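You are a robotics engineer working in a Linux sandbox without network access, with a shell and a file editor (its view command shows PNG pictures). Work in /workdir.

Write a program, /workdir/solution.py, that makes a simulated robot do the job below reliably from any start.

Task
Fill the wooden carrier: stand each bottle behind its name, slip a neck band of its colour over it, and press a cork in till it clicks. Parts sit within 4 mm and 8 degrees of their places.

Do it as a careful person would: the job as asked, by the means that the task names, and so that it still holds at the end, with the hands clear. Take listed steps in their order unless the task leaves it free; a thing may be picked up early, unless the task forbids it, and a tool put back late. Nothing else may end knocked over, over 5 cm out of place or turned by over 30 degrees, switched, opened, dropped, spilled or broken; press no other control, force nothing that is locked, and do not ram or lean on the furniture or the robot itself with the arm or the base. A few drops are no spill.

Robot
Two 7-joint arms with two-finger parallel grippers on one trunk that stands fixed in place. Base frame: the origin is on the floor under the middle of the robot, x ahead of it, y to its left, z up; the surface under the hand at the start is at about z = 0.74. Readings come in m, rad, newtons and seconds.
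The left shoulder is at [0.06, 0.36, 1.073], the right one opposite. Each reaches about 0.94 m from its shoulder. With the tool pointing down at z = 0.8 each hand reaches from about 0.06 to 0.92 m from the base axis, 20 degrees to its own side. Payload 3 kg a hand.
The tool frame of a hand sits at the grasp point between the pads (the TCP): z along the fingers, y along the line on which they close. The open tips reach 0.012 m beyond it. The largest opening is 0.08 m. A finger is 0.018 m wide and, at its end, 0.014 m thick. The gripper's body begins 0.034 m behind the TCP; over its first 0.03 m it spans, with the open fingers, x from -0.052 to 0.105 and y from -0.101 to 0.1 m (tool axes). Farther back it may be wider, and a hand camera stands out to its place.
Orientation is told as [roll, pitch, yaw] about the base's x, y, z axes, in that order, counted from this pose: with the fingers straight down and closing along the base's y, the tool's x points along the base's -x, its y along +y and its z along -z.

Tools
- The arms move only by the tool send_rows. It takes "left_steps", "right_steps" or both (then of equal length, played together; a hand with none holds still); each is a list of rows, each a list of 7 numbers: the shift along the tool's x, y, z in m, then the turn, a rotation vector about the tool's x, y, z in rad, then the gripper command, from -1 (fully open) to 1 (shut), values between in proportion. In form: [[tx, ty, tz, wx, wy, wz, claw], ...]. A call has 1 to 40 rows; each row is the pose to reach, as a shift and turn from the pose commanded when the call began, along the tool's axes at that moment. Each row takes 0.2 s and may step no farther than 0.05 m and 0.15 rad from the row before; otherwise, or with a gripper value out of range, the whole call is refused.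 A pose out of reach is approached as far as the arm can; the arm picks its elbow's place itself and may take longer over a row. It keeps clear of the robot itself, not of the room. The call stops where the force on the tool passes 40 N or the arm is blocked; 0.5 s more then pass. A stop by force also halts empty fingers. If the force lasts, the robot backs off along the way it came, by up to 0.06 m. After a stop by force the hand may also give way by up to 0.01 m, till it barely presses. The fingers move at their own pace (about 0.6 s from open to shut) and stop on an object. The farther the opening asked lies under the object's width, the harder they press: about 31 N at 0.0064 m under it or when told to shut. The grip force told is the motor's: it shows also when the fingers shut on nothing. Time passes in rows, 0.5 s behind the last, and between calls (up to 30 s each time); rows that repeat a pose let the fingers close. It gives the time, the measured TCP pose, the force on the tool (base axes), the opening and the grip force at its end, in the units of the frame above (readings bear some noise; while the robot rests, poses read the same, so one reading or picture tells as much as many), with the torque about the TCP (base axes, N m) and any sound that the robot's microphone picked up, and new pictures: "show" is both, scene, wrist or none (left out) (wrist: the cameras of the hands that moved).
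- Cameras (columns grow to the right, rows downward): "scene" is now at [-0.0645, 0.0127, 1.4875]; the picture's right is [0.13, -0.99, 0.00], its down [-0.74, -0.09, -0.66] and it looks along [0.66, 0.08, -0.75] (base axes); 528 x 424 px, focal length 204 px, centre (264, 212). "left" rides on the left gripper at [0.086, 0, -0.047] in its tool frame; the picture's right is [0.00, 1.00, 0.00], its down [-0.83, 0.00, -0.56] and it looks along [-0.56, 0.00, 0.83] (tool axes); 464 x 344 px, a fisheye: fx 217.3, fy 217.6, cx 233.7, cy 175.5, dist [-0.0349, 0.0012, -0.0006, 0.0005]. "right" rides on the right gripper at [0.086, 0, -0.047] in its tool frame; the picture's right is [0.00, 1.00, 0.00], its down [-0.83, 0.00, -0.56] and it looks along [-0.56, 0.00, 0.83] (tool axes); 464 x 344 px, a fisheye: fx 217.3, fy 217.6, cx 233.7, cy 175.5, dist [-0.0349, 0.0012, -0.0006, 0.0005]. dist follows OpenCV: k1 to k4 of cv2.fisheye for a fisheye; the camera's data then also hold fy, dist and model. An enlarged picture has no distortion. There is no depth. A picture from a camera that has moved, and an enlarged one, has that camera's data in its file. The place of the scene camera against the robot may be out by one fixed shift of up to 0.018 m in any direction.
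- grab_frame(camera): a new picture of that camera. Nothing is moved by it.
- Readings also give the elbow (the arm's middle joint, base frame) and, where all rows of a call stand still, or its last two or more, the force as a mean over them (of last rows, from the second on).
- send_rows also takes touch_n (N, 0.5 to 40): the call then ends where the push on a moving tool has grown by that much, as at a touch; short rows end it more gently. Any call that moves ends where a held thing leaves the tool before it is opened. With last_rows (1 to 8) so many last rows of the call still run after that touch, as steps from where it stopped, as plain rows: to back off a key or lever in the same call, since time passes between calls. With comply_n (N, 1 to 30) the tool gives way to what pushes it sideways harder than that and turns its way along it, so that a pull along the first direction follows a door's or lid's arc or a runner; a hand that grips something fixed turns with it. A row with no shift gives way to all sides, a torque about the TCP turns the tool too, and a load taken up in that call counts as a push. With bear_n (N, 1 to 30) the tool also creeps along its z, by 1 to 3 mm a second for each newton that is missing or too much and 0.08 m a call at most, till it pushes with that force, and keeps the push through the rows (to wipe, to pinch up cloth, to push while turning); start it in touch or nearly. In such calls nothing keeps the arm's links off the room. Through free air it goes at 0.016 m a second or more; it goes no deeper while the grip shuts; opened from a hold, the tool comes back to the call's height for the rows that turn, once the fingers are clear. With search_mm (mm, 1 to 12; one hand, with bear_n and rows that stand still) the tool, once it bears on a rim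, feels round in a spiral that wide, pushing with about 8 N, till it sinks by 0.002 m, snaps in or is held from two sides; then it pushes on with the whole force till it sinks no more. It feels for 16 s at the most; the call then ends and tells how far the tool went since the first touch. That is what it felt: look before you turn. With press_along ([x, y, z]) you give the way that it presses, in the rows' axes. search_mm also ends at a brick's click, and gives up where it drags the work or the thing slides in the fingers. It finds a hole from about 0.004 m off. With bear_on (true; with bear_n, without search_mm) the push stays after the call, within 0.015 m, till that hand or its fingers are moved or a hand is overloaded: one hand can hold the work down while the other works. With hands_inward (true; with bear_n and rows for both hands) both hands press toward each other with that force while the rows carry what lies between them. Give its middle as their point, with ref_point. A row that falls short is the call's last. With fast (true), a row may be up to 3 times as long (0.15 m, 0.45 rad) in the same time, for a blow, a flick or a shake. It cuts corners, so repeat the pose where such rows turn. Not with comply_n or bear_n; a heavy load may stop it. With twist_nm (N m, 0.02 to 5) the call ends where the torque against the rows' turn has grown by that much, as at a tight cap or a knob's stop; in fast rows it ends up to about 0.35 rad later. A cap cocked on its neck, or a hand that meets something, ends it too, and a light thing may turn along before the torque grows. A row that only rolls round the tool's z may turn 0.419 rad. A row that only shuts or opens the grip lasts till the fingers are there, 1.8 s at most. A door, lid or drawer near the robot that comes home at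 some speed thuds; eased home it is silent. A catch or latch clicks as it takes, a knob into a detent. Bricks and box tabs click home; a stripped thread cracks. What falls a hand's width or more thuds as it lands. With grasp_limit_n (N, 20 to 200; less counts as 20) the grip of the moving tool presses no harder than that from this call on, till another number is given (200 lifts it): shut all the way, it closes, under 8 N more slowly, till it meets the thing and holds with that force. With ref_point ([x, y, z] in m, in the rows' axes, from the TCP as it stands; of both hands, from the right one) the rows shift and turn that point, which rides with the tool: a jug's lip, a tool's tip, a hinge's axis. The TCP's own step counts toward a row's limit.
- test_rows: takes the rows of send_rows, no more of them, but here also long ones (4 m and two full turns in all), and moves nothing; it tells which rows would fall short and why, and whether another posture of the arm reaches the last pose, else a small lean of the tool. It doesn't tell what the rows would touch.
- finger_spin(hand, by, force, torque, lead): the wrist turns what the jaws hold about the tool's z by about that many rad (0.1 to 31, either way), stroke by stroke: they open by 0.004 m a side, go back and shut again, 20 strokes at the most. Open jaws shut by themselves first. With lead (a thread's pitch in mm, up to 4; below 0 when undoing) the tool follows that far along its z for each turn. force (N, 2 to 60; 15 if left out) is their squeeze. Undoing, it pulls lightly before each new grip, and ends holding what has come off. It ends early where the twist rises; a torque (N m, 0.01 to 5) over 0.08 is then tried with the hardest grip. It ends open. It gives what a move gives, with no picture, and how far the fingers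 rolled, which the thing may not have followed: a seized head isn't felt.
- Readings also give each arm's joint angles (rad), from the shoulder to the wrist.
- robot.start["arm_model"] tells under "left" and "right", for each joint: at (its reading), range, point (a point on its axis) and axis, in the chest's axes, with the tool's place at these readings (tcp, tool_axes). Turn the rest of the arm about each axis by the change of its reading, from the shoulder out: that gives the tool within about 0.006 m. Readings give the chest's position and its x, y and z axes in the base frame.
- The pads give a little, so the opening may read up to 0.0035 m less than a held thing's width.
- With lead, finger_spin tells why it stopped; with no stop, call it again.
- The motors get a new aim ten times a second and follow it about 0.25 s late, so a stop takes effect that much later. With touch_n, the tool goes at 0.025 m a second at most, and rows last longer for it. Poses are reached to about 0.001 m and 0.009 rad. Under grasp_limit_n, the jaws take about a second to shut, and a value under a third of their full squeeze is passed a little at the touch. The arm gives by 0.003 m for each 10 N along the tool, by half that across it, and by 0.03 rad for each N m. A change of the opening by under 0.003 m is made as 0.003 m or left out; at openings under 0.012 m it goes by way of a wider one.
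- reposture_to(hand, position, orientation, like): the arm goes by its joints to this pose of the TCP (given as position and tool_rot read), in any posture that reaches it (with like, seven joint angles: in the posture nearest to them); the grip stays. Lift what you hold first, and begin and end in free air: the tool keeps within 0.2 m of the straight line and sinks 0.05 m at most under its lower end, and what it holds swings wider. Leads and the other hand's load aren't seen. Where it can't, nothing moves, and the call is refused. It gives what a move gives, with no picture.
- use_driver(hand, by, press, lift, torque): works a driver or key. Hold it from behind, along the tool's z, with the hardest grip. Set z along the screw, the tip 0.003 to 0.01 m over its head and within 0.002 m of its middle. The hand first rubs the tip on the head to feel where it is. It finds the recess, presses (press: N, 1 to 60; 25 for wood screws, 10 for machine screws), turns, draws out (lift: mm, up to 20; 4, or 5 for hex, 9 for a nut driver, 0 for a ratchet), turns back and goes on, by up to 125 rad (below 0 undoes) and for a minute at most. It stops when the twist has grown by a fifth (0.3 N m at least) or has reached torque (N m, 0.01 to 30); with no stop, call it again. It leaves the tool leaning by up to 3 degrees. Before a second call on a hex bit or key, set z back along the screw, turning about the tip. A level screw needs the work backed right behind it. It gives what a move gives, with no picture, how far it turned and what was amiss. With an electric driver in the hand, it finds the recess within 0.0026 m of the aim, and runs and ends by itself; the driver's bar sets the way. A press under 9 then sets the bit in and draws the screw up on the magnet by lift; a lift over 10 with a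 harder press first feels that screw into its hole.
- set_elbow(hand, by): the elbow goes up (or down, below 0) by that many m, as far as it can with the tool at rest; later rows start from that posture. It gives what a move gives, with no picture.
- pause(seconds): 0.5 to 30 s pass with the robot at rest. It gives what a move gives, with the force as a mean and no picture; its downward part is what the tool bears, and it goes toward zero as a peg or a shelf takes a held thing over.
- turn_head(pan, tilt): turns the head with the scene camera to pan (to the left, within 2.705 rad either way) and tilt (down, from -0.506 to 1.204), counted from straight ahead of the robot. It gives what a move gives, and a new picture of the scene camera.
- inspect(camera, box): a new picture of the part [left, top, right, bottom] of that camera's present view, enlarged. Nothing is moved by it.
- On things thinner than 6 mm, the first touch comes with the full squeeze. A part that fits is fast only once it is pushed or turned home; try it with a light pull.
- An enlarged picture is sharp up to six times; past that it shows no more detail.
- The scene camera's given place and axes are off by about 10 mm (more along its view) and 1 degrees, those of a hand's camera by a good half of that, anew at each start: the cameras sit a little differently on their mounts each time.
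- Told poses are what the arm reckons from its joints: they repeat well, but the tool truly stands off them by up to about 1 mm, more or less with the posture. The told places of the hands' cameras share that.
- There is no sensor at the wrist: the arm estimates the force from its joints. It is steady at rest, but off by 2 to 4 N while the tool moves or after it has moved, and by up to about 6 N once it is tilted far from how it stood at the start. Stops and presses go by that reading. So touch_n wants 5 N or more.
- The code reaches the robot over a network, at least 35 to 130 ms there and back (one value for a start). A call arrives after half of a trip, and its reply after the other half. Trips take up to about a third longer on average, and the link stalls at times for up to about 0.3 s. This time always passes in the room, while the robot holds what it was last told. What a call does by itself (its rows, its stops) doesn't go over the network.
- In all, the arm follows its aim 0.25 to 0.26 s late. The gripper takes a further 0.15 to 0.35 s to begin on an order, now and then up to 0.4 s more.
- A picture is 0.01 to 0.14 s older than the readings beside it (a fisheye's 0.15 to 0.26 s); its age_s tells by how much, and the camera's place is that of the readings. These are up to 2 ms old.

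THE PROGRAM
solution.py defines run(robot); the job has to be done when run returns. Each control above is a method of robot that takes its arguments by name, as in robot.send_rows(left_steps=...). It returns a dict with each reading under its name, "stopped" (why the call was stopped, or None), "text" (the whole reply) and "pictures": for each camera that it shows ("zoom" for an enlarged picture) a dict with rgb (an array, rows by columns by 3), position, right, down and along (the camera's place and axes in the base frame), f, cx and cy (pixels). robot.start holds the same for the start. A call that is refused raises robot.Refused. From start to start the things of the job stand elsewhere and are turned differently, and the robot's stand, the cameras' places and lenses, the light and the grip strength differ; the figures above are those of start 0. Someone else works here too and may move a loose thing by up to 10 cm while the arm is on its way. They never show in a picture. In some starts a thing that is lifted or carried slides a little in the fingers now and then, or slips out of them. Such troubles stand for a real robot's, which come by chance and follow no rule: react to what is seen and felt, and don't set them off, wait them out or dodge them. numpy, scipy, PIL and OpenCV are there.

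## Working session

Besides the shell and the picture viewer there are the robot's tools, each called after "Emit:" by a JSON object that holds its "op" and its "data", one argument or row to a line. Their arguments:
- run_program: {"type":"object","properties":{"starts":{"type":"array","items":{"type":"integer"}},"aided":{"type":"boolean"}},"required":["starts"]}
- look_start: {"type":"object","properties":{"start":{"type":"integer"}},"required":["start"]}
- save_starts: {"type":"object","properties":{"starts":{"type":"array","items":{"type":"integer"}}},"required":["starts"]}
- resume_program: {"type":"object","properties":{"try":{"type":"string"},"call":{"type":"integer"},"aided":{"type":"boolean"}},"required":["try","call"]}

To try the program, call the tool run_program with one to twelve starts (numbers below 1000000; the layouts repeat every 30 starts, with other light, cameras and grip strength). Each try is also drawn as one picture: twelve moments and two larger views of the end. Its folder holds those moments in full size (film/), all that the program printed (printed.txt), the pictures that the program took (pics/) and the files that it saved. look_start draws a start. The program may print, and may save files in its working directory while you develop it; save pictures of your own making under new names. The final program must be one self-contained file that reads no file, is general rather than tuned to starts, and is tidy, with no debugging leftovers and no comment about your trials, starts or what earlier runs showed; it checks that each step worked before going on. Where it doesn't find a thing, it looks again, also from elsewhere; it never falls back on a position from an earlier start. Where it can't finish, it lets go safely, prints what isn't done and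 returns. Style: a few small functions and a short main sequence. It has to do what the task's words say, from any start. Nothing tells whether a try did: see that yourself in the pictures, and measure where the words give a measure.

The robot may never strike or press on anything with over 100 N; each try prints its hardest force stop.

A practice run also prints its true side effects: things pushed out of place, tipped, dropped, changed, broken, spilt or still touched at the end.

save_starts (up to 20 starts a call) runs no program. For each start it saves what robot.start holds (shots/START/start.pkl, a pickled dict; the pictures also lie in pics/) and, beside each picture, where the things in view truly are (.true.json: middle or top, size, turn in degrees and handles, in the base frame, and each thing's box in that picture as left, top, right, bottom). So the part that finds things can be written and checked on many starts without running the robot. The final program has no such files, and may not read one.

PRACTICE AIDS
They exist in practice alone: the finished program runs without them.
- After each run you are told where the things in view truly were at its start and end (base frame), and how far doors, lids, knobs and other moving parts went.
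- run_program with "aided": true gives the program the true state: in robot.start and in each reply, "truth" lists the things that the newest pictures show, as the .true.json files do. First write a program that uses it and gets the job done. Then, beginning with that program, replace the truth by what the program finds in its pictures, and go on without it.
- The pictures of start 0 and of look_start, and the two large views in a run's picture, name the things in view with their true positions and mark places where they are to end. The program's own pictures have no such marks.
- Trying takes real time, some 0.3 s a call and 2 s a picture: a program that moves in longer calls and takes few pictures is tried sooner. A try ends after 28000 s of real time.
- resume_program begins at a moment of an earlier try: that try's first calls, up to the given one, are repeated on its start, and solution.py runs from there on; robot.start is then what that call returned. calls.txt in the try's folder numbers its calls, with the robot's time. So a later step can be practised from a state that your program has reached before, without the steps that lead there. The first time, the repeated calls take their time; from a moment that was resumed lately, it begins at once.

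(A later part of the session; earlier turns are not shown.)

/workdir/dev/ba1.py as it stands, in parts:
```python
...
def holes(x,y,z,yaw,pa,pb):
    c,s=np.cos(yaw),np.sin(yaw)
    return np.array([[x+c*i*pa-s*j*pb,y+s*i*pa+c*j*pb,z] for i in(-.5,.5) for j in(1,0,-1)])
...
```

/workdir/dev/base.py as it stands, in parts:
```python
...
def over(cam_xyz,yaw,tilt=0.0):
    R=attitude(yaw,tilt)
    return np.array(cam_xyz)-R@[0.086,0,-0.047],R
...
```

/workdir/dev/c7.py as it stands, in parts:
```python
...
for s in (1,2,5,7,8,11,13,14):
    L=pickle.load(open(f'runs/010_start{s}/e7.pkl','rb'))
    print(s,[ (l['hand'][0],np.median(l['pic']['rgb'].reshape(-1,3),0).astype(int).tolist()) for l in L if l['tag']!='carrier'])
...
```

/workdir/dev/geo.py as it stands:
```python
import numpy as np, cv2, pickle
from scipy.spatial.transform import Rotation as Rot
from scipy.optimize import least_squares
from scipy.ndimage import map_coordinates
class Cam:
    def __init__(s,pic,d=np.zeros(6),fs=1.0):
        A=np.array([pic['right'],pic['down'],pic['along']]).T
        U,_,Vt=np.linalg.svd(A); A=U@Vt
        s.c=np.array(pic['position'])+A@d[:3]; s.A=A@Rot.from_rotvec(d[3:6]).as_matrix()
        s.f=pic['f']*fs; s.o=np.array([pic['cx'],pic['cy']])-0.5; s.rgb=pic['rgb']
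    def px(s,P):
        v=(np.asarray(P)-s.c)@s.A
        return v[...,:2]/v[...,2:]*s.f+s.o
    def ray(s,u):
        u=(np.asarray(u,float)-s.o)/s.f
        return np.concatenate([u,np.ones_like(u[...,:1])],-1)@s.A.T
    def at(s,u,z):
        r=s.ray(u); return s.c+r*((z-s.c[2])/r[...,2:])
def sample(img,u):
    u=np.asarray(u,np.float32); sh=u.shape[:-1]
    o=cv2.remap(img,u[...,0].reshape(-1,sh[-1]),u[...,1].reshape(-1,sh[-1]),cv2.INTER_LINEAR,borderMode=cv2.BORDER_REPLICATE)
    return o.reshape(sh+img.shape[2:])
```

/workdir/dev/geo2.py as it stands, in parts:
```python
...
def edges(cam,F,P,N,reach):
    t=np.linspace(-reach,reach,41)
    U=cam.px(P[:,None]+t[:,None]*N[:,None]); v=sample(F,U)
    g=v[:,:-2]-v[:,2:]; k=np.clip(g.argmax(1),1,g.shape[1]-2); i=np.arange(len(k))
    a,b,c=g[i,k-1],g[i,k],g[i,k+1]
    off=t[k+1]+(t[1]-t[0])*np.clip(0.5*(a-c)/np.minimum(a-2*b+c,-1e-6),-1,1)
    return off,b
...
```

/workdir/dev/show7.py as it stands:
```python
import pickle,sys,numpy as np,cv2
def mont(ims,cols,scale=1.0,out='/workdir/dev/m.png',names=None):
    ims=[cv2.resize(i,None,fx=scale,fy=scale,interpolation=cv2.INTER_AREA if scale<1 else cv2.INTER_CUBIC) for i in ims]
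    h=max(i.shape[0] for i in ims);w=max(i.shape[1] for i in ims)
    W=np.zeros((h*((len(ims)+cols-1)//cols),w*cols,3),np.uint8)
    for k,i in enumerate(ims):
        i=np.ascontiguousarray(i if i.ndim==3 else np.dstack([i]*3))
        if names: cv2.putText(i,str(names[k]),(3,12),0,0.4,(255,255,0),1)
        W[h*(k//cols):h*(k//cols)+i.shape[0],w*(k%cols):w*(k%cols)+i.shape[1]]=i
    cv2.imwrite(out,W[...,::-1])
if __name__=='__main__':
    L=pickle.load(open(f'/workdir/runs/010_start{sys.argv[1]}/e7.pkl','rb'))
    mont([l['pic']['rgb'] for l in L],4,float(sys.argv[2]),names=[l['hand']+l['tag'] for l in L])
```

View /workdir/dev/m.png

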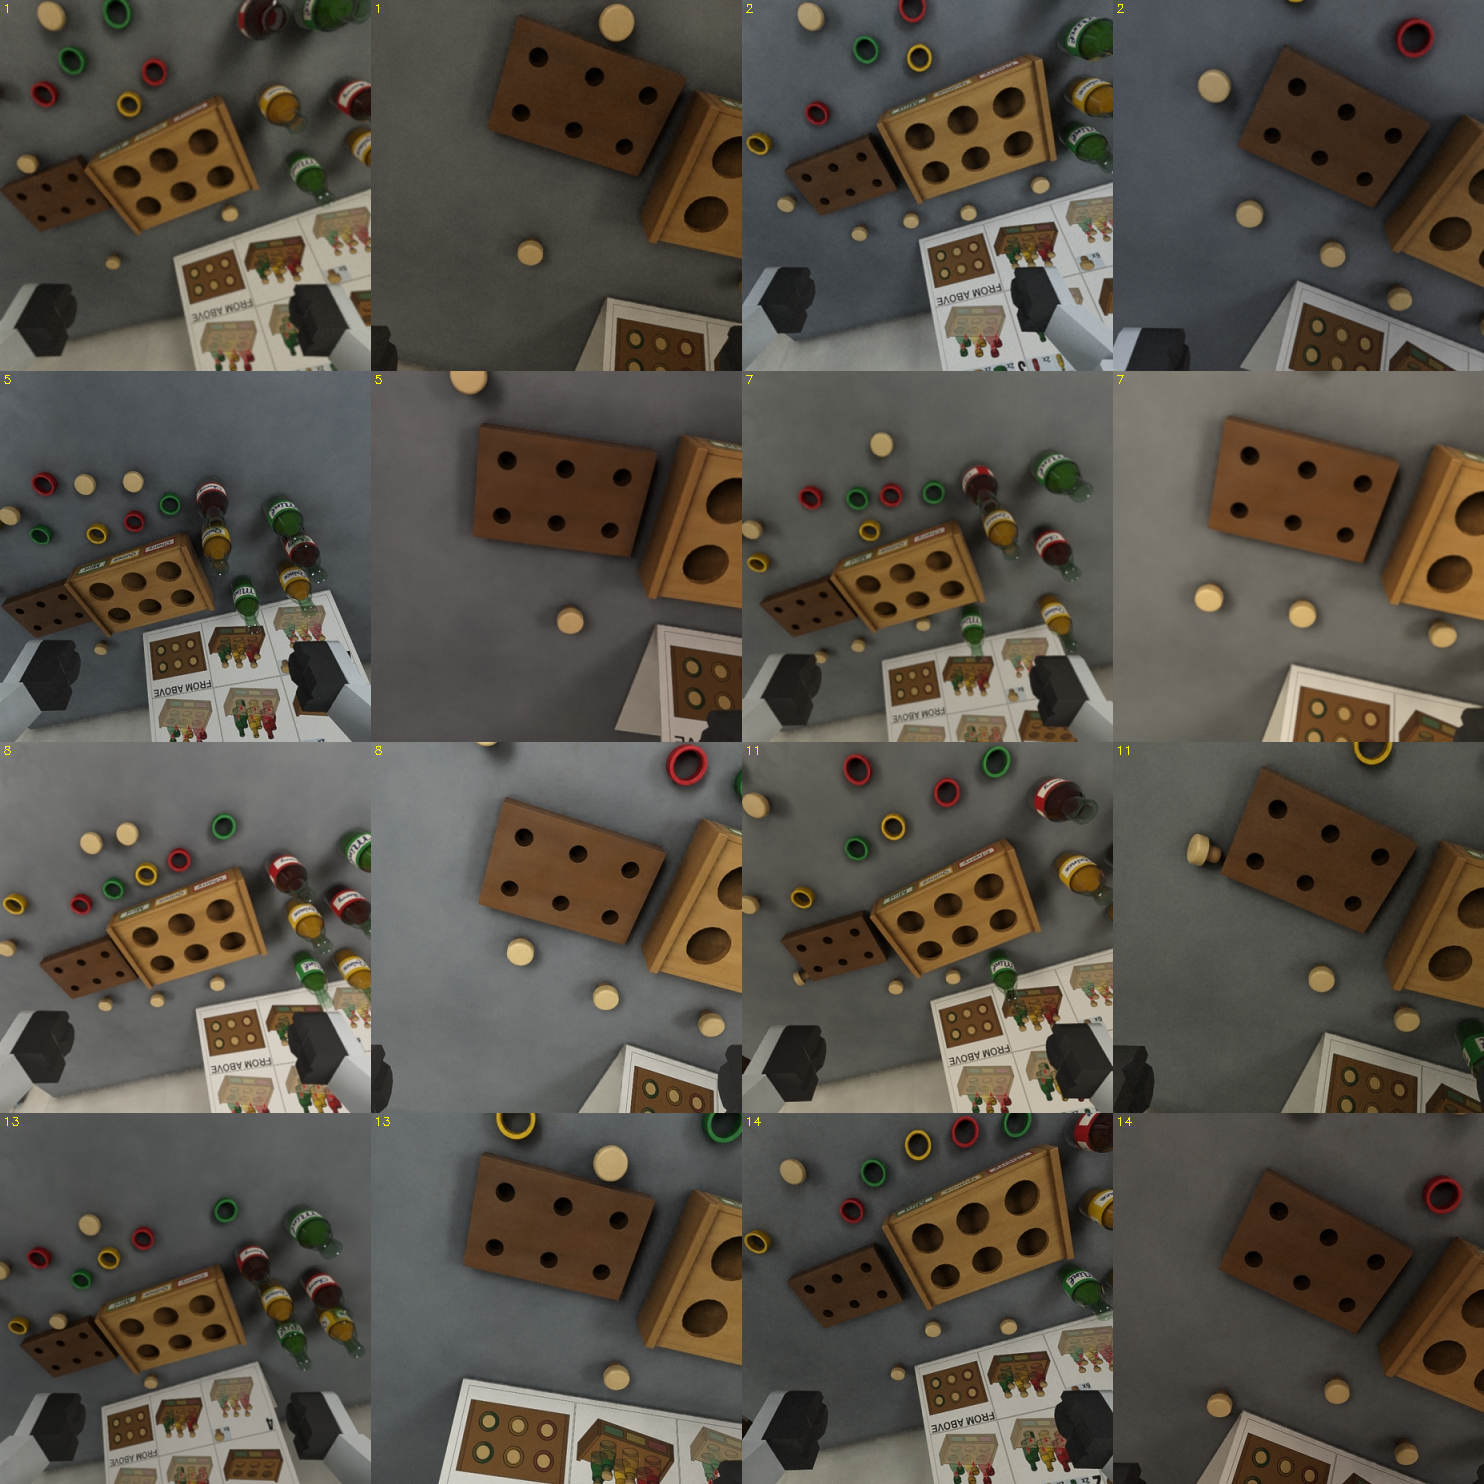

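```bash
cd /workdir; cat > dev/c8.py <<'E'
import pickle,numpy as np,sys
sys.path.insert(0,'dev')
from geo import *
from show7 import mont
def grey(rgb):
    p=rgb[::4,::4].reshape(-1,3).astype(float)+1
    g=np.ones(3)
    for tol in (.3,.15,.08):
        q=p/g; m=(np.ptp(q,axis=1)/q.mean(1)<tol)&(p.mean(1)>45)
        g=np.median(p[m],0)
    return g
ims=[];names=[]
W=np.zeros((800,800,3),np.uint8)
for s in (1,2,5,7,8,11,13,14):
    L=pickle.load(open(f'runs/010_start{s}/e7.pkl','rb'))
    print(s,[(l['hand'][0]+'%.2f %.2f %d'%(g[0]/g[1],g[2]/g[1],g[1])) for l in L[::2] for g in [grey(l['pic']['rgb'])]])
    for l in L:
        g=grey(l['pic']['rgb']); im=cv2.GaussianBlur(l['pic']['rgb'].astype(np.float32),(0,0),1.2)/g
        p=im[::2,::2].reshape(-1,3); sm=p.sum(1); k=sm>0.8
        u=(p[k,0]-p[k,1])/sm[k]; v=((p[k,0]+p[k,1])/2-p[k,2])/sm[k]
        x=np.clip(400+u*600,0,799).astype(int); y=np.clip(600-v*1000,0,799).astype(int)
        W[y,x]=np.clip(p[k]*100,0,255)
for a in np.arange(-.6,.7,.1): cv2.putText(W,'%.1f'%a,(int(390+a*600),795),0,.4,(255,255,255)); W[::6,min(799,int(400+a*600))]=90
for a in np.arange(-.1,.6,.1): cv2.putText(W,'%.1f'%a,(0,int(600-a*1000)),0,.4,(255,255,255)); W[int(600-a*1000),::6]=90
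mont([W],1)
E
python3 dev/c8.py
```

```text
1 ['l1.01 0.93 75', 'l1.00 0.92 75', 'l1.01 0.93 75', 'l0.99 0.94 102', 'r1.04 0.88 76', 'r1.04 0.91 77', 'r1.02 0.92 83', 'r1.02 0.91 89']
2 ['l0.94 1.04 79', 'l0.94 1.04 69', 'l0.95 1.04 74', 'l0.94 1.05 99', 'r0.96 1.06 70', 'r0.97 1.06 66', 'r0.95 1.08 78', 'r0.94 1.07 82']
5 ['l0.94 1.04 83', 'l0.95 1.01 76', 'l0.96 1.03 68', 'l0.94 1.04 90', 'r1.06 0.97 69', 'r1.06 0.99 67', 'r1.04 0.99 80', 'r1.05 0.99 81']
7 ['l1.00 0.94 90', 'l1.01 0.92 78', 'l1.01 0.93 84', 'l1.00 0.96 105', 'r1.06 0.89 88', 'r1.03 0.89 91', 'r1.03 0.92 105', 'r1.04 0.92 114']
8 ['l1.00 0.98 108', 'l1.00 0.97 106', 'l1.00 0.98 100', 'l0.99 0.99 138', 'r0.98 0.98 105', 'r0.97 0.99 110', 'r0.97 0.99 120', 'r0.97 1.00 135']
11 ['l1.01 0.92 86', 'l1.01 0.91 82', 'l1.01 0.91 81', 'l1.00 0.94 99', 'r1.00 0.90 63', 'r0.99 0.90 73', 'r0.99 0.92 93', 'r0.99 0.92 88']
13 ['l0.99 0.99 81', 'l0.99 0.97 71', 'l0.99 0.99 75', 'l0.98 0.99 95', 'r0.97 0.98 93', 'r0.96 0.99 90', 'r0.96 1.01 117', 'r0.96 1.00 101']
14 ['l0.97 0.99 71', 'l0.98 0.97 66', 'l0.99 0.97 71', 'l0.97 1.00 91', 'r1.06 0.96 67', 'r1.05 0.93 61', 'r1.05 0.95 80', 'r1.04 0.95 82']
```

View /workdir/dev/m.png

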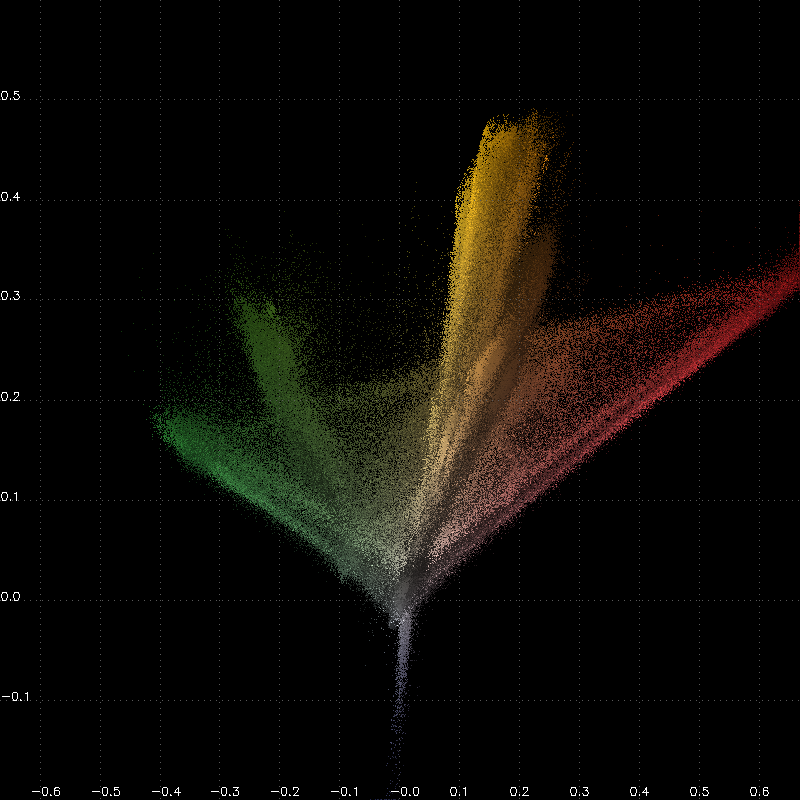

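```bash
cd /workdir; cat > dev/c9.py <<'E'
import pickle,numpy as np,sys
sys.path.insert(0,'dev')
from geo import *
from show7 import mont
def grey(rgb):
    p=rgb[::4,::4].reshape(-1,3).astype(float)+1
    g=np.ones(3)
    for tol in (.3,.15,.08):
        q=p/g; m=(np.ptp(q,axis=1)/q.mean(1)<tol)&(p.mean(1)>45)
        g=np.median(p[m],0)
    return g
S={}
for s in (1,2,5,7,8,11,13,14):
    L=pickle.load(open(f'runs/010_start{s}/e7.pkl','rb'))
    G={h:np.median([grey(l['pic']['rgb']) for l in L if l['hand']==h],0) for h in ('left','right')}
    T={}
    for l in L:
        for t in l['truth'] or []: T[(t['name'],tuple(t['centre']))]=t
    C=np.array([k[1] for k in T if 'carrier' in k[0]][0])
    for l in L:
        cam=Cam(l['pic']); im=cv2.GaussianBlur(l['pic']['rgb'].astype(np.float32),(0,0),1.0)/G[l['hand']].astype(np.float32)
        def add(n,P,r=3):
            u=cam.px(P)
            if (u>30).all() and u[0]<434 and u[1]<340:
                x,y=u.astype(int); p=np.median(im[y-r:y+r+1,x-r:x+r+1].reshape(-1,3),0); sm=p.sum()
                a,b=(p[0]-p[1])/sm,((p[0]+p[1])/2-p[2])/sm
                S.setdefault(n,[]).append([np.degrees(np.arctan2(b,a)),np.hypot(a,b),p.max()])
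        for k in T:
            if 'cork' in k[0]: add('cork',np.array(k[1])+[0,0,.012],2)
        for d in(-.034,.034): add('wood',np.r_[C[:2]+[0,d],.786])
        add('rack',np.r_[C[:2]+[-.02,-.2],.76])
        add('card',np.r_[C[:2]+[.215,.17],.765])
for n,v in S.items(): print(n,len(v),np.percentile(v,[2,10,50,90,98],axis=0).T.round(2).tolist())
L=pickle.load(open('runs/009_start0/e5.pkl','rb'))
sel=[l for l in L if l['tag']!='bheld']+[l for l in L if l['tag']=='bheld'][-2:]
mont([l['pic']['rgb'] for l in sel],4,0.9,names=[l['tag'] for l in sel])
E
python3 dev/c9.py
```

```text
cork 74 [[62.42, 63.25, 65.08, 67.49, 67.98], [0.11, 0.14, 0.16, 0.17, 0.18], [1.24, 1.71, 2.01, 2.22, 2.38]]
wood 128 [[56.76, 57.62, 60.1, 61.06, 61.22], [0.24, 0.25, 0.27, 0.28, 0.29], [1.28, 1.4, 1.58, 1.77, 1.88]]
rack 16 [[49.4, 49.85, 51.02, 52.32, 52.65], [0.24, 0.26, 0.28, 0.31, 0.32], [0.65, 0.7, 0.84, 0.91, 0.94]]
card 11 [[-148.52, -148.2, 53.17, 79.96, 88.89], [0.0, 0.01, 0.01, 0.02, 0.22], [0.68, 0.75, 1.06, 2.29, 2.38]]
```

View /workdir/dev/m.png

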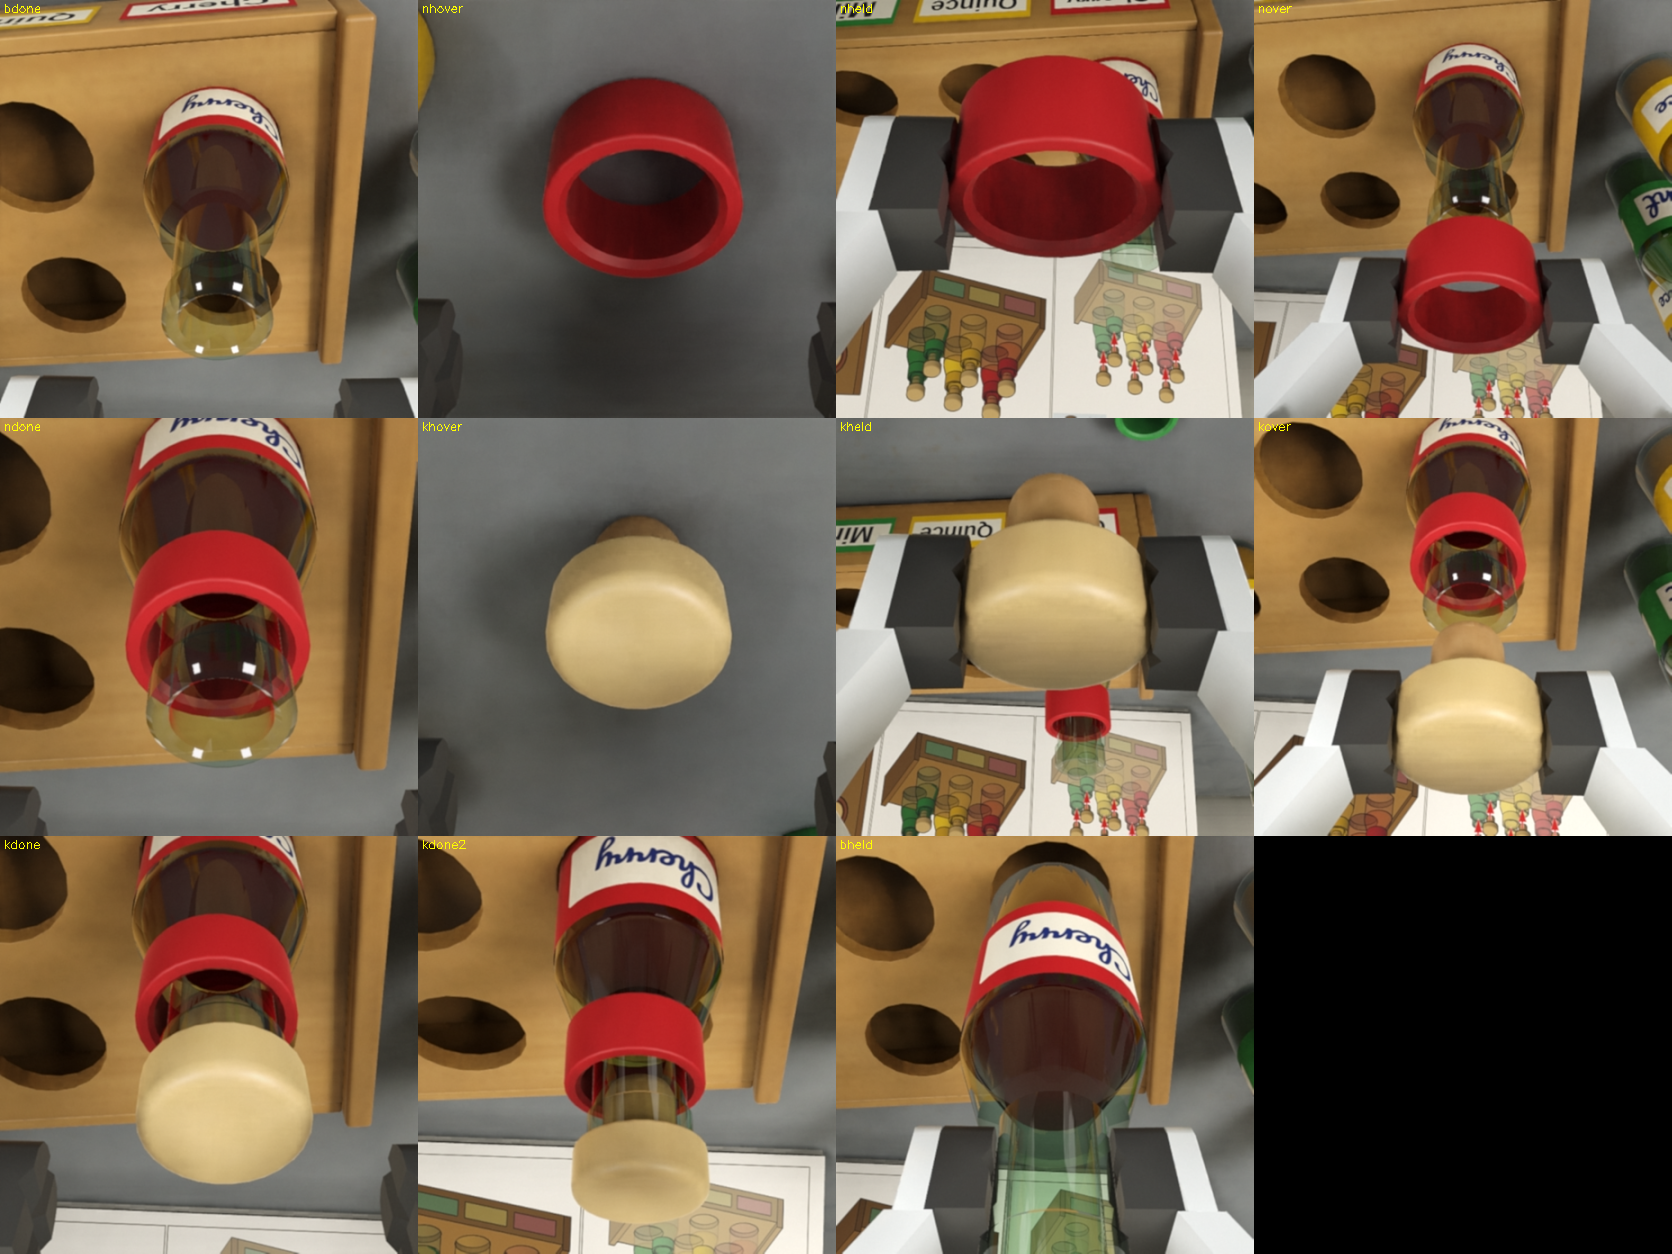

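```bash
mkdir -p /workdir/src; cd /workdir/src; cat > a_model.py <<'E'
"""Fill the wooden carrier: six bottles, then their neck bands, then the corks.

Everything is found with the two hand cameras, which are first calibrated on the
carrier's holes. Lengths are in metres and angles in radians, in the base frame.
"""
from dataclasses import dataclass, replace
from itertools import product

import cv2
import numpy as np
from scipy.spatial.transform import Rotation

# ---------------------------------------------------------------- the things

UP = np.array([0.0, 0.0, 1.0])
TABLE = 0.74
DECK = TABLE + 0.046                # top of the carrier
FLOOR = TABLE + 0.0105              # where a bottle stands in the carrier
MOUTH = FLOOR + 0.1205              # top of a bottle in the carrier
HOLE_RADIUS, HOLE_PITCH = 0.02255, 0.068
CARRIER_HALF, RACK_HALF, CARD_HALF = (0.078, 0.118), (0.0535, 0.0825), 0.21
COLOURS = ("red", "yellow", "green")

# Ranges of hue (degrees), saturation and brightness, with the table as grey 1.
PAINTS = {
    "red": ((8, 38), (0.20, 9), (0.2, 9)),
    "yellow": ((61, 90), (0.345, 9), (0.55, 9)),
    "green": ((112, 178), (0.15, 9), (0.25, 9)),
    "cork": ((56, 78), (0.085, 0.215), (0.95, 9)),
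    "wood": ((55, 65), (0.215, 0.345), (1.0, 9)),
    "rack": ((42, 55), (0.19, 0.40), (0.45, 1.2)),
    "white": ((-200, 200), (-1, 0.075), (1.5, 9)),
}


@dataclass(frozen=True)
class Kind:
    """A solid of revolution. Profiles are (radius, height over the foot) in mm."""
    name: str
    radius: float
    height: float
    grip: float         # height of the grasp point over the foot
    width: float        # thickness between the fingers
    entry: float        # z of the foot where it meets its place
    seat: float         # z of the foot when it is home
    rims: tuple         # circles whose edges are measured
    patches: tuple      # (profile, weight) of its coloured silhouette, bottom first
    rests: tuple        # (tilt, height of the foot) of the ways it can rest


BOTTLE = Kind("bottle", 0.0223, 0.1205, 0.105, 0.022, DECK, FLOOR, ((22.3, 31), (22.3, 65)),
              ((((22.3, 31), (22.3, 38)), 1), (((22.3, 38), (22.3, 58)), 0),
               (((22.3, 58), (22.3, 65), (19, 72), (12, 85)), 1)),
              ((0, 0), (np.pi / 2, 0.022)))
BAND = Kind("band", 0.0167, 0.016, 0.016, 0.033, MOUTH, FLOOR + 0.0885,
            ((16, 0), (16.7, 1), (16.7, 15), (16, 16)),
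            ((((16.7, 0), (16.7, 16)), 1), (((12.7, 16),), 0)),
            ((0, 0), (np.pi / 2, 0.0167)))
CORK = Kind("cork", 0.015, 0.028, 0.024, 0.029, MOUTH, FLOOR + 0.1055,
            ((14.4, 16), (15, 17), (15, 26), (14.4, 27.4), (13, 28)),
            ((((7, 0), (8.2, 16)), 0), (((15, 16), (15, 26), (13, 28)), 1)),
            ((0, 0), (1.15, 0.0066), (np.pi, 0.028)))


@dataclass(eq=False)
class Part:
    kind: Kind
    paint: str
    foot: np.ndarray
    axis: np.ndarray
    score: float = 0.0

    def at(self, height):
        return self.foot + height * self.axis

    @property
    def middle(self):
        """The middle of its coloured portion."""
        return self.at(np.mean([z for _, z in self.kind.patches[-1][0] + self.kind.rims]) / 1000)


@dataclass
class Frame:
    """Place and turn of something that stands flat on the table."""
    x: float
    y: float
    yaw: float

    def at(self, ahead, left, z):
        return spin(self.yaw) @ [ahead, left, z] + [self.x, self.y, 0]

    def local(self, points):
        return (points - np.array([self.x, self.y, 0])) @ spin(self.yaw)


SLOTS = [(row, column) for row in (0.5, -0.5) for column in (-1, 0, 1)]     # rear row first


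def slot_point(carrier, slot, z):
    return carrier.at(slot[0] * HOLE_PITCH, slot[1] * HOLE_PITCH, z)


# ---------------------------------------------------------------- geometry

def unit(vectors):
    return vectors / np.maximum(np.linalg.norm(vectors, axis=-1, keepdims=True), 1e-9)


def turn(rotation_vector):
    return Rotation.from_rotvec(rotation_vector).as_matrix()


def spin(yaw):
    return turn(np.multiply.outer(yaw, UP))


def across(axis):
    """Two unit vectors square to the axis and to each other."""
    first = unit(np.cross(axis, np.eye(3)[np.argmin(np.abs(axis))]))
    return np.array([first, np.cross(axis, first)])


def circles(foot, axis, profile, count=72):
    """Points on the circles of a profile, and their outward directions."""
    angles = np.linspace(0, 2 * np.pi, count, endpoint=False)
    radial = np.c_[np.cos(angles), np.sin(angles)] @ across(axis)
    points = [foot + (radius * radial + height * axis) / 1000 for radius, height in profile]
    return np.vstack(points), np.tile(radial, (len(profile), 1))


def fill_hull(canvas, pixels, value):
    corners = cv2.convexHull(np.round(np.clip(pixels, -2000, 2000) * 16).astype(np.int32))
    cv2.fillConvexPoly(canvas, corners, value, shift=4)


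E
cat > b_vision.py <<'E'
# ---------------------------------------------------------------- seeing

def table_grey(rgb):
    """The table's colour: the median of the picture's colourless pixels."""
    pixels, grey = rgb[::4, ::4].reshape(-1, 3) + 1.0, np.ones(3)
    for spread in (0.3, 0.15, 0.08):
        even = pixels / grey
        plain = (np.ptp(even, axis=1) < spread * even.mean(axis=1)) & (pixels.mean(axis=1) > 40)
        grey = np.median(pixels[plain], axis=0) if plain.any() else grey
    return grey


class View:
    """An enlarged picture, white-balanced, with its camera."""

    def __init__(self, picture, grey, mount):
        self.picture, self.paints = picture, {}
        self.rgb = cv2.GaussianBlur((picture["rgb"] / grey).astype(np.float32), (0, 0), 0.9)
        self.f, self.centre = picture["f"], np.array([picture["cx"], picture["cy"]]) - 0.5
        self.correct(mount)

    def correct(self, mount):
        """Applies the mount's error: a shift and a turn, in the camera's axes."""
        told = np.array([self.picture[name] for name in ("right", "down", "along")]).T
        told = Rotation.from_matrix(told).as_matrix()
        self.eye = self.picture["position"] + told @ mount[:3]
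        self.axes = told @ turn(mount[3:])

    def pixels(self, points):
        local = (points - self.eye) @ self.axes
        return local[..., :2] / np.maximum(local[..., 2:], 1e-3) * self.f + self.centre

    def sees(self, points, margin=0):
        pixels = self.pixels(points)
        return np.all((pixels > margin) & (pixels < np.array(self.rgb.shape[1::-1]) - 1 - margin), axis=-1)

    def toward(self, point, z):
        """Where the line of sight through a point has the height z."""
        return self.eye + (point - self.eye) * (z - self.eye[2]) / (point[2] - self.eye[2])

    def sample(self, image, points):
        """The image's values at a two-dimensional array of points."""
        return cv2.remap(image, self.pixels(points).astype(np.float32), None, cv2.INTER_LINEAR)

    def paint(self, name):
        """For each pixel, how surely it has this paint, from 0 to 1."""
        if name not in self.paints:
            red, green, blue = np.moveaxis(self.rgb / (self.rgb.sum(axis=2, keepdims=True) + 1e-3), 2, 0)
            u, v = red - green, (red + green) / 2 - blue
            values = np.degrees(np.arctan2(v, u)), np.hypot(u, v), self.rgb.max(axis=2)
            margins = [np.minimum(value - low, high - value) / soft
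                       for value, (low, high), soft in zip(values, PAINTS[name], (4, 0.04, 0.25))]
            self.paints[name] = np.clip(0.5 + np.min(margins, axis=0), 0, 1).astype(np.float32)
        return self.paints[name]


def locate(views, paint, z, stencil, size):
    """Finds a flat pattern at height z. The stencil gives, for points in the pattern's own
    axes, 1 where the paint belongs, -1 where it does not, else 0. Returns (Frame, score)."""
    step, corner = 0.002, np.array([0.1, -0.8])
    grid = np.moveaxis(np.mgrid[0:600, 0:800], 0, -1) * step + corner
    grid = np.dstack([grid, np.full(grid.shape[:2], z)])
    plan = sum(view.sample(view.paint(paint), grid) for view in views)
    plan = (plan / np.maximum(sum(view.sees(grid) for view in views), 1)).astype(np.float32)
    half = round(size / step)
    cells = np.moveaxis(np.mgrid[-half:half + 1, -half:half + 1], 0, -1) * step

    def trial(yaw):
        signs = stencil(*np.moveaxis(cells @ spin(yaw)[:2, :2], -1, 0))
        weights = (signs > 0) / np.sum(signs > 0) - (signs < 0) / np.sum(signs < 0)
        _, score, _, (column, row) = cv2.minMaxLoc(cv2.filter2D(plan, -1, weights.astype(np.float32)))
        return Frame(*grid[row, column, :2], yaw), score

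    rough = max(map(trial, np.radians(np.arange(-40, 41, 5))), key=lambda found: found[1])[0]
    return max(map(trial, rough.yaw + np.radians(np.arange(-3, 4))), key=lambda found: found[1])


def carrier_stencil(a, b):
    hole = np.min([np.hypot(a - row * HOLE_PITCH, b - column * HOLE_PITCH) for row, column in SLOTS], axis=0)
    beyond = np.maximum(np.abs(a) - CARRIER_HALF[0], np.abs(b) - CARRIER_HALF[1])
    return np.where((hole < HOLE_RADIUS) | ((beyond > 0) & (beyond < 0.012)), -1, beyond < 0)


def rack_stencil(a, b):
    beyond = np.maximum(np.abs(a) - RACK_HALF[0], np.abs(b) - RACK_HALF[1])
    return np.where(beyond < 0, 1, -1 * (beyond < 0.012))


def card_stencil(a, b):
    """The white strip along the card's lower edge."""
    beyond = np.maximum(-a, np.abs(b) - CARD_HALF)
    return np.where(beyond < 0, 1, -1 * (beyond < 0.015)) * (a < 0.015)


def slide(view, part, span):
    """Slides the part's silhouette over the picture, by up to span either way.
    Returns the part where it fits best, with that score."""
    step, middle = part.kind.radius / 16, part.middle
    sight = middle - view.eye
    plane = across(unit(sight))
    half, room = (48 if part.kind is BOTTLE else 32), round(span / step)
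    stencil = np.full((2 * half + 1,) * 2, 2, np.uint8)
    for profile, weight in part.kind.patches[::1 if part.axis @ sight < 0 else -1]:
        rays = circles(part.foot, part.axis, profile, 24)[0] - view.eye
        fill_hull(stencil, rays @ plane.T * (sight @ sight / (rays @ sight))[:, None] / step + half, weight)
    inside, halo = stencil == 1, (cv2.erode(stencil, np.ones((9, 9))) < 2) & (stencil == 2)
    weights = (inside / max(inside.sum(), 1) - halo / halo.sum()).astype(np.float32)
    offsets = np.arange(-half - room, half + room + 1) * step
    grid = middle + offsets[None, :, None] * plane[0] + offsets[:, None, None] * plane[1]
    scores = cv2.matchTemplate(view.sample(view.paint(part.paint), grid), weights, cv2.TM_CCORR)
    _, score, _, best = cv2.minMaxLoc(scores)
    return replace(part, foot=part.foot + (np.array(best) - room) * step @ plane, score=score)


def resting(view, kind, paint, point, rest, heading=0.0):
    """The part resting on the table with its middle in line with the point."""
    tilt, height = rest
    part = Part(kind, paint, np.array([0, 0, TABLE + height]), spin(heading) @ [np.sin(tilt), 0, np.cos(tilt)])
    return replace(part, foot=part.foot + view.toward(point, part.middle[2]) - part.middle)


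def identify(view, paint, point):
    """The part that best explains a coloured spot: upright if that fits, else fallen over."""
    def trial(kind, rest, heading=0.0):
        part = resting(view, kind, paint, point, rest, heading)
        for span in (1.2 * kind.radius, 0.004):
            found = slide(view, part, span)
            part = resting(view, kind, paint, found.middle, rest, heading)
        return replace(part, score=found.score)

    kinds = [CORK] if paint == "cork" else [BOTTLE, BAND]
    best = max((trial(kind, kind.rests[0]) for kind in kinds), key=lambda part: part.score)
    return best


def find_parts(view, hidden=()):
    """The loose parts in a picture. Hidden is a list of point sets whose hulls are passed over."""
    parts, depth = [], abs((view.eye[2] - TABLE) / view.axes[2, 2])
    for paint in COLOURS + ("cork",):
        spots = view.paint(paint).copy()
        for points in hidden:
            fill_hull(spots, view.pixels(points), 0)
        spots = cv2.GaussianBlur(spots, (0, 0), 0.011 * view.f / depth)
        peaks = (spots >= cv2.dilate(spots, np.ones((15, 15)))) & (spots > 0.2)
        for row, column in np.argwhere(peaks):
            ray = view.axes @ np.r_[((column, row) - view.centre) / view.f, 1]
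            part = identify(view, paint, view.eye + ray)
            if part.score > 0.3 and view.sees(circles(part.foot, part.axis, part.kind.rims)[0]).all():
                parts.append(part)
    return parts


def edge_gaps(view, paint, points, tangents, outward, reach):
    """Seeks the paint's edge across a curve. Returns the directions searched, the distances
    from the curve to the edge, and the edge's strength."""
    normals = unit(np.cross(tangents, points - view.eye))
    normals *= np.sign(np.sum(normals * outward, axis=1, keepdims=True))
    step = 0.6 * np.linalg.norm(points.mean(axis=0) - view.eye) / view.f
    count = int(reach / step) + 6
    offsets = np.arange(-count, count + 1) * step
    lines = points[:, None] + offsets[:, None] * normals[:, None]
    rgb, inside = view.sample(view.rgb, lines), view.sample(view.paint(paint), lines)
    contrast = np.linalg.norm(rgb[:, 6:-4] - rgb[:, 4:-6], axis=2)
    strength = contrast * inside[:, :-10] * (1 - 0.6 * inside[:, 10:]) * view.sees(points, 6)[:, None]
    rows, best = np.arange(len(points)), np.clip(strength.argmax(axis=1), 1, strength.shape[1] - 2)
    around = np.clip(best[:, None] + np.arange(-3, 4), 0, contrast.shape[1] - 1)
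    weights = contrast[rows[:, None], around] ** 4 + 1e-12
    gaps = offsets[5] + step * np.sum(weights * around, axis=1) / weights.sum(axis=1)
    return normals, gaps, strength[rows, best]


def part_edges(view, part, reach):
    """A bottle shows the near halves of its label's rims, anything else its outline."""
    points, radial = circles(part.foot, part.axis, part.kind.rims, 120)
    outward = points - part.at(np.mean(part.kind.rims, axis=0)[1] / 1000)
    if part.kind is BOTTLE:
        shown = (np.sum(radial * unit(view.eye - points), axis=1) > 0.03) & (points[:, 2] > part.hidden_under)
        outward = np.outer(outward @ part.axis, part.axis)
    else:
        shown = cv2.convexHull(view.pixels(points).astype(np.float32), returnPoints=False).ravel()
    points, tangents = points[shown], np.cross(part.axis, radial[shown])
    return (points, *edge_gaps(view, part.paint, points, tangents, outward[shown], reach))


def hole_edges(view, centre, reach):
    points, radial = circles(centre, UP, [(HOLE_RADIUS * 1000, 0)], 60)
    return (points, *edge_gaps(view, "wood", points, np.cross(UP, radial), -radial, reach))


def robust_step(slopes, gaps, strength, reach, sigmas, drift=0.0):
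    """The change of the unknowns that closes most gaps. Sigmas tell how far each unknown may be
    from its first guess, drift how far it has gone already."""
    trust, sigmas = np.minimum(strength / 0.08, 1) ** 2, np.asarray(sigmas, float)
    scaled, change = slopes * sigmas, np.zeros(len(sigmas))
    for width in reach * np.array([1, 0.5, 0.3, 0.2, 0.2]):
        weights = trust / (1 + ((gaps - slopes @ change) / width) ** 2) ** 2 / 0.001 ** 2
        change = sigmas * np.linalg.solve(scaled.T * weights @ scaled + np.eye(len(sigmas)),
                                          scaled.T * weights @ gaps - drift / sigmas)
    return change


def support(gaps, strength):
    """The share of a curve that lies on a clear edge."""
    return np.mean((np.abs(gaps) < 0.0007) & (strength > 0.04))


def refine(view, part, sigmas, pivot=0.0):
    """Fits a part to its edges. Sigmas are for its shift and for its turn about the point at
    the height pivot. The score of the result is its support."""
    drift = np.zeros(6)
    for reach in (0.004, 0.0025, 0.0015, 0.001):
        points, normals, gaps, strength = part_edges(view, part, reach)
        slopes = np.c_[normals, np.cross(points - part.at(pivot), normals)]
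        change = robust_step(slopes, gaps, strength, reach, sigmas, drift)
        axis, drift = turn(change[3:]) @ part.axis, drift + change
        part = replace(part, foot=part.at(pivot) + change[:3] - pivot * axis, axis=axis,
                       score=support(gaps - slopes @ change, strength))
    return part


def calibrate(views, carrier):
    """Fits the camera's mount and the empty carrier's place together, on the rims of the holes.
    Returns (mount, carrier, support)."""
    mount, sigmas = np.zeros(6), [0.005] * 3 + [0.01] * 3 + [0.02, 0.02, 0.1]
    for reach in (0.012, 0.008, 0.004, 0.002, 0.001, 0.001):
        found = []
        for view, slot in product(views, SLOTS):
            view.correct(mount)
            points, normals, gaps, strength = hole_edges(view, slot_point(carrier, slot, DECK), reach)
            found.append(np.c_[-normals @ view.axes, -np.cross(points - view.eye, normals) @ view.axes,
                               carrier_slopes(carrier, points, normals), gaps, strength])
        *slopes, gaps, strength = np.vstack(found).T
        change = robust_step(np.transpose(slopes), gaps, strength, reach, sigmas, np.r_[mount, 0, 0, 0])
        mount, carrier = mount + change[:6], Frame(*change[6:] + [carrier.x, carrier.y, carrier.yaw])
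    for view in views:
        view.correct(mount)
    return mount, carrier, support(gaps, strength)


def carrier_slopes(carrier, points, normals):
    return np.c_[normals[:, :2], np.cross(points - carrier.at(0, 0, 0), normals)[:, 2]]


E
sed -i 's/    score: float = 0.0/    score: float = 0.0\n    hidden_under: float = 0.0/' a_model.py
cat > /workdir/dev/lib.py <<'E'
import sys,pickle,time,glob
sys.path.insert(0,'/workdir/dev')
from show7 import mont
for _f in sorted(glob.glob('/workdir/src/[a-e]_*.py')): exec(compile(open(_f).read(),_f,'exec'))
np.set_printoptions(suppress=True,linewidth=200,precision=4)
def draw(view,part,im,col=(0,255,255),text=True):
    pts=part_edges(view,part,0.001)[0]
    for u in view.pixels(pts): cv2.circle(im,tuple(np.round(u).astype(int).tolist()),0,col,-1)
    if text: cv2.putText(im,'%s%.2f'%(part.kind.name[:2],part.score),tuple(view.pixels(part.middle).astype(int).tolist()),0,.4,(255,255,255))
E
cat > /workdir/dev/v1.py <<'E'
from lib import *
for s in (1,2,5,7,8,11,13,14):
    L=pickle.load(open(f'/workdir/runs/010_start{s}/e7.pkl','rb'))
    T={}
    for l in L:
        for t in l['truth'] or []: T[(t['name'],tuple(t['centre']))]=t
    C=[t for k,t in T.items() if 'carrier' in k[0]][0]
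    G={h:np.median([table_grey(l['pic']['rgb']) for l in L if l['hand']==h and l['tag']=='tile'],0) for h in ('left','right')}
    t0=time.time()
    c,sc=locate([View(L[0]['pic'],table_grey(L[0]['pic']['rgb']),np.zeros(6))],'wood',DECK,carrier_stencil,0.16)
    print(s,'first',np.round([c.x-C['centre'][0],c.y-C['centre'][1]],4)*1e3,round(np.degrees(c.yaw)-90-C['yaw'],1),round(sc,2),round(time.time()-t0,2))
    M={}
    for h in ('left','right'):
        t0=time.time()
        V=[View(l['pic'],G[h],np.zeros(6)) for l in L if l['hand']==h and l['tag']=='carrier']
        M[h],c2,sup=calibrate(V,c)
        print('  ',h,(M[h]*1e3).round(1),np.round([c2.x-C['centre'][0],c2.y-C['centre'][1]],4)*1e3,round(np.degrees(c2.yaw)-90-C['yaw'],2),round(sup,2),round(time.time()-t0,2))
    V=[View(l['pic'],G[l['hand']],M[l['hand']]) for l in L if l['tag']=='tile']
    t0=time.time()
    r,rs=locate(V,'rack',0.76,rack_stencil,0.12); k,ks=locate(V,'white',TABLE,card_stencil,0.23)
    print('   rack',c2.local(r.at(0,0,0))[:2].round(3),round(np.degrees(r.yaw),1),round(rs,2),'card',c2.local(k.at(0,0,0))[:2].round(3),round(np.degrees(k.yaw),1),round(ks,2),round(time.time()-t0,2))
    pickle.dump((G,M,(c2.x,c2.y,c2.yaw),(r.x,r.y,r.yaw),(k.x,k.y,k.yaw),T),open(f'/workdir/dev/cal{s}.pkl','wb'))
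E
cd /workdir/dev; python3 v1.py
```

```text
1 first [ 3. -3.] 0.0 0.81 0.49
   left [ 1.6 -2.2  1.5  6.3 -0.1  0.9] [-0.7 -0.2] 0.28 0.99 0.11
   right [ -0.8  -1.6   1.2 -13.4  -1.5  -0.3] [-0.3 -1. ] 0.36 0.98 0.11
   rack [-0.04  -0.224] -1.0 0.72 card [0.213 0.098] 5.0 0.81 1.49
2 first [ -1. -10.] 0.0 0.86 0.49
   left [ 5.6  0.6 -7.5  7.4  6.3  2.5] [-0.5  0.3] -0.2 0.99 0.11
   right [-9.5 -4.6 -8.3 -2.1 -8.4 -1.4] [-0.1 -0.1] 0.17 0.9 0.11
   rack [ 0.    -0.232] -1.0 0.71 card [0.205 0.041] 0.0 0.9 1.58
5 first [-7.  5.] -1.0 0.7 0.53
   left [ 0.2  1.2  0.1 -3.2 -3.3 -5.1] [-1.4 -0.4] -0.22 0.99 0.12
   right [ 4.8 -2.4  6.4  4.4  8.4 -1.4] [1.2 0.1] 0.6 0.91 0.12
   rack [-0.007 -0.221] 1.0 0.64 card [0.151 0.132] -3.0 0.82 1.57
7 first [ 3. -2.] 0.0 0.79 0.53
   left [-0.1 -3.5 -0.5  0.3 -1.  -4.2] [-0.1 -1.6] 0.05 0.99 0.12
   right [ 4.  -0.7  8.6 -2.6  1.3 -3. ] [1. 0.] 0.17 0.99 0.11
   rack [-0.001 -0.232] 1.0 0.7 card [0.242 0.017] -2.0 0.79 1.62
8 first [-6.  3.] 0.0 0.83 0.55
   left [ 1.8  2.   2.2 -4.5 -3.5 -1.8] [0.9 0.7] 0.41 0.92 0.12
   right [ -0.3   3.6   2.5 -10.1  -3.2  -5.1] [1.1 0.2] 0.69 0.92 0.11
   rack [ 0.016 -0.223] 1.0 0.65 card [0.252 0.136] -5.0 0.64 1.49
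11 first [-5.  1.] 0.0 0.83 0.49
   left [-2.4 -1.   5.4 -9.5  5.3  6.4] [0.9 0.7] -0.53 0.99 0.11
   right [-3.8  4.   0.8 -1.  -4.9  2.2] [0.5 0.6] -0.55 0.99 0.11
   rack [-0.028 -0.234] -3.0 0.69 card [0.221 0.056] 1.0 0.72 1.49
13 first [0. 1.] 1.0 0.8 0.47
   left [ 0.1 -4.  -4.5 -7.3  0.1  4.6] [0.8 1.1] 0.06 0.99 0.11
   right [ 3.7 -4.3  6.2 -1.7  4.9  1.4] [0.  0.9] 0.08 0.99 0.11
   rack [-0.004 -0.236] -1.0 0.77 card [ 0.205 -0.087] 2.0 0.79 1.46
14 first [0. 4.] 0.0 0.82 0.47
   left [-4.5  1.2  7.9  2.5  3.   4.8] [0.8 0.1] -0.28 0.99 0.11
   right [-1.5 -6.7  1.2  4.1 -6.8 -2.8] [0.2 1.4] 0.08 0.9 0.1
   rack [ 0.005 -0.24 ] 1.0 0.69 card [ 0.251 -0.013] 0.0 0.65 1.48
```

```bash
cat > /workdir/dev/v2.py <<'E'
from lib import *
ims=[]
for s in map(int,sys.argv[1:]):
    L=pickle.load(open(f'/workdir/runs/010_start{s}/e7.pkl','rb'))
    G,M,c,r,k,T=pickle.load(open(f'/workdir/dev/cal{s}.pkl','rb'))
    V=[View(l['pic'],G[l['hand']],M[l['hand']]) for l in L if l['tag']=='tile']
    out=[];t0=time.time()
    for v in V:
        im=v.picture['rgb'].copy()
        for p in find_parts(v):
            q=refine(v,p,[.004,.004,1e-5,1e-5,1e-5,1e-5])
            d=[(np.hypot(*(q.foot[:2]-kk[1][:2])),kk) for kk in T if p.kind.name in kk[0]]; d,kk=min(d)
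            out.append((p.kind.name,p.paint,round(p.score,2),round(q.score,2),(p.foot[:2]*1e3).round(), *(( ((p.foot[:2]-kk[1][:2])*1e3).round(1),((q.foot[:2]-kk[1][:2])*1e3).round(1)) if d<.02 else ())))
            q.score=p.score; draw(v,q,im)
        ims.append(im)
    print(s,round(time.time()-t0,1))
    for o in sorted(out,key=lambda o:(o[0],o[1],o[4][1])): print('  ',*o)
mont(ims,4,1.0)
E
cd /workdir/dev; python3 v2.py 7
```

```text
7 1.0
   band green 0.86 0.95 [571.  33.] [ 0.2 -1.4] [-0.3 -1.6]
   band green 0.88 0.69 [571.  35.] [0.5 0.8] [-0.5 -0.8]
   band green 0.6 0.24 [899. 123.]
   band green 0.88 0.97 [607. 148.] [-0.5 -2. ] [-0.8 -1.8]
   band green 0.89 0.77 [607. 149.] [ 0.4 -1.3] [-0.9 -1.3]
   band red 0.92 0.9 [542. -37.] [-0.2 -1. ] [-0.2 -0.9]
   band red 0.92 0.92 [542. -35.] [0.2 1.3] [0.1 1. ]
   band red 0.9 0.99 [586.  84.] [-0.4 -2.2] [ 0.  -1.9]
   band red 0.91 0.94 [587.  87.] [0.9 0.7] [-0.2 -0.4]
   band yellow 0.67 1.0 [ 613. -205.] [ 1.3 -1.1] [ 0.  -0.7]
   band yellow 0.62 1.0 [ 614. -203.] [1.5 0.7] [0.3 0.7]
   band yellow 0.6 1.0 [ 614. -202.] [2.  1.8] [0.5 0.9]
   band yellow 0.67 0.87 [630.  22.] [ 0.4 -1.4] [-0.7 -1.3]
   band yellow 0.71 0.87 [630.  23.] [ 0.3 -0. ] [-0.3 -1.6]
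   band yellow 0.71 0.88 [631.  23.] [ 0.8 -0.1] [-0.3 -1.6]
   band yellow 0.66 0.8 [631.  24.] [0.7 1.2] [-0.4  1.2]
   band yellow 0.57 0.27 [697. 211.]
   band yellow 0.63 0.24 [695. 238.]
   bottle green 0.69 0.56 [883. 125.] [-4.6  1. ] [ 0.1 -1.5]
   bottle green 0.69 0.59 [629. 320.] [-3.3 -0.2] [-0.2 -1.8]
   bottle red 0.49 0.6 [607. 216.] [-1.3 -2.1] [-0.4 -2.3]
   bottle red 0.52 0.5 [606. 217.] [-2.2 -1.1] [ 0.5 -2. ]
   bottle red 0.49 0.67 [607. 217.] [-1.3 -0.9] [-0.3 -2.3]
   bottle red 0.56 0.75 [750. 297.] [-3.3 -1.6] [-0.1 -1.8]
   bottle red 0.51 0.61 [752. 300.] [-0.7  0.5] [ 1.  -1.9]
   bottle yellow 0.64 0.55 [681. 229.] [-4.   0.2] [ 0.1 -1.1]
   bottle yellow 0.59 0.45 [917. 283.] [-3.3 -1.2] [-0.4 -2.5]
   cork cork 0.94 1.0 [ 886. -250.] [0.4 1. ] [-0.4  0.9]
   cork cork 0.93 1.0 [ 887. -250.] [0.5 0.9] [-0.6  0.5]
   cork cork 0.92 0.67 [ 886. -250.] [-0.1  1.4] [-0.4  1.6]
   cork cork 0.94 0.94 [ 546. -209.] [ 0.4 -0.6] [-0.1 -0.8]
   cork cork 0.93 0.98 [ 547. -208.] [1. 0.] [0.1 0.2]
   cork cork 0.93 1.0 [ 549. -154.]
   cork cork 0.9 0.92 [ 882. -146.]
   cork cork 0.93 1.0 [ 882. -143.]
   cork cork 0.87 0.79 [871.  21.] [ 1. -2.] [-1.4 -1.2]
   cork cork 0.83 0.75 [871.  24.] [1.4 0.7] [-1.  -0.3]
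   cork cork 0.94 0.82 [512. 109.]
   cork cork 0.44 0.28 [1019.  214.]
   cork cork 0.43 0.27 [1020.  220.]
```

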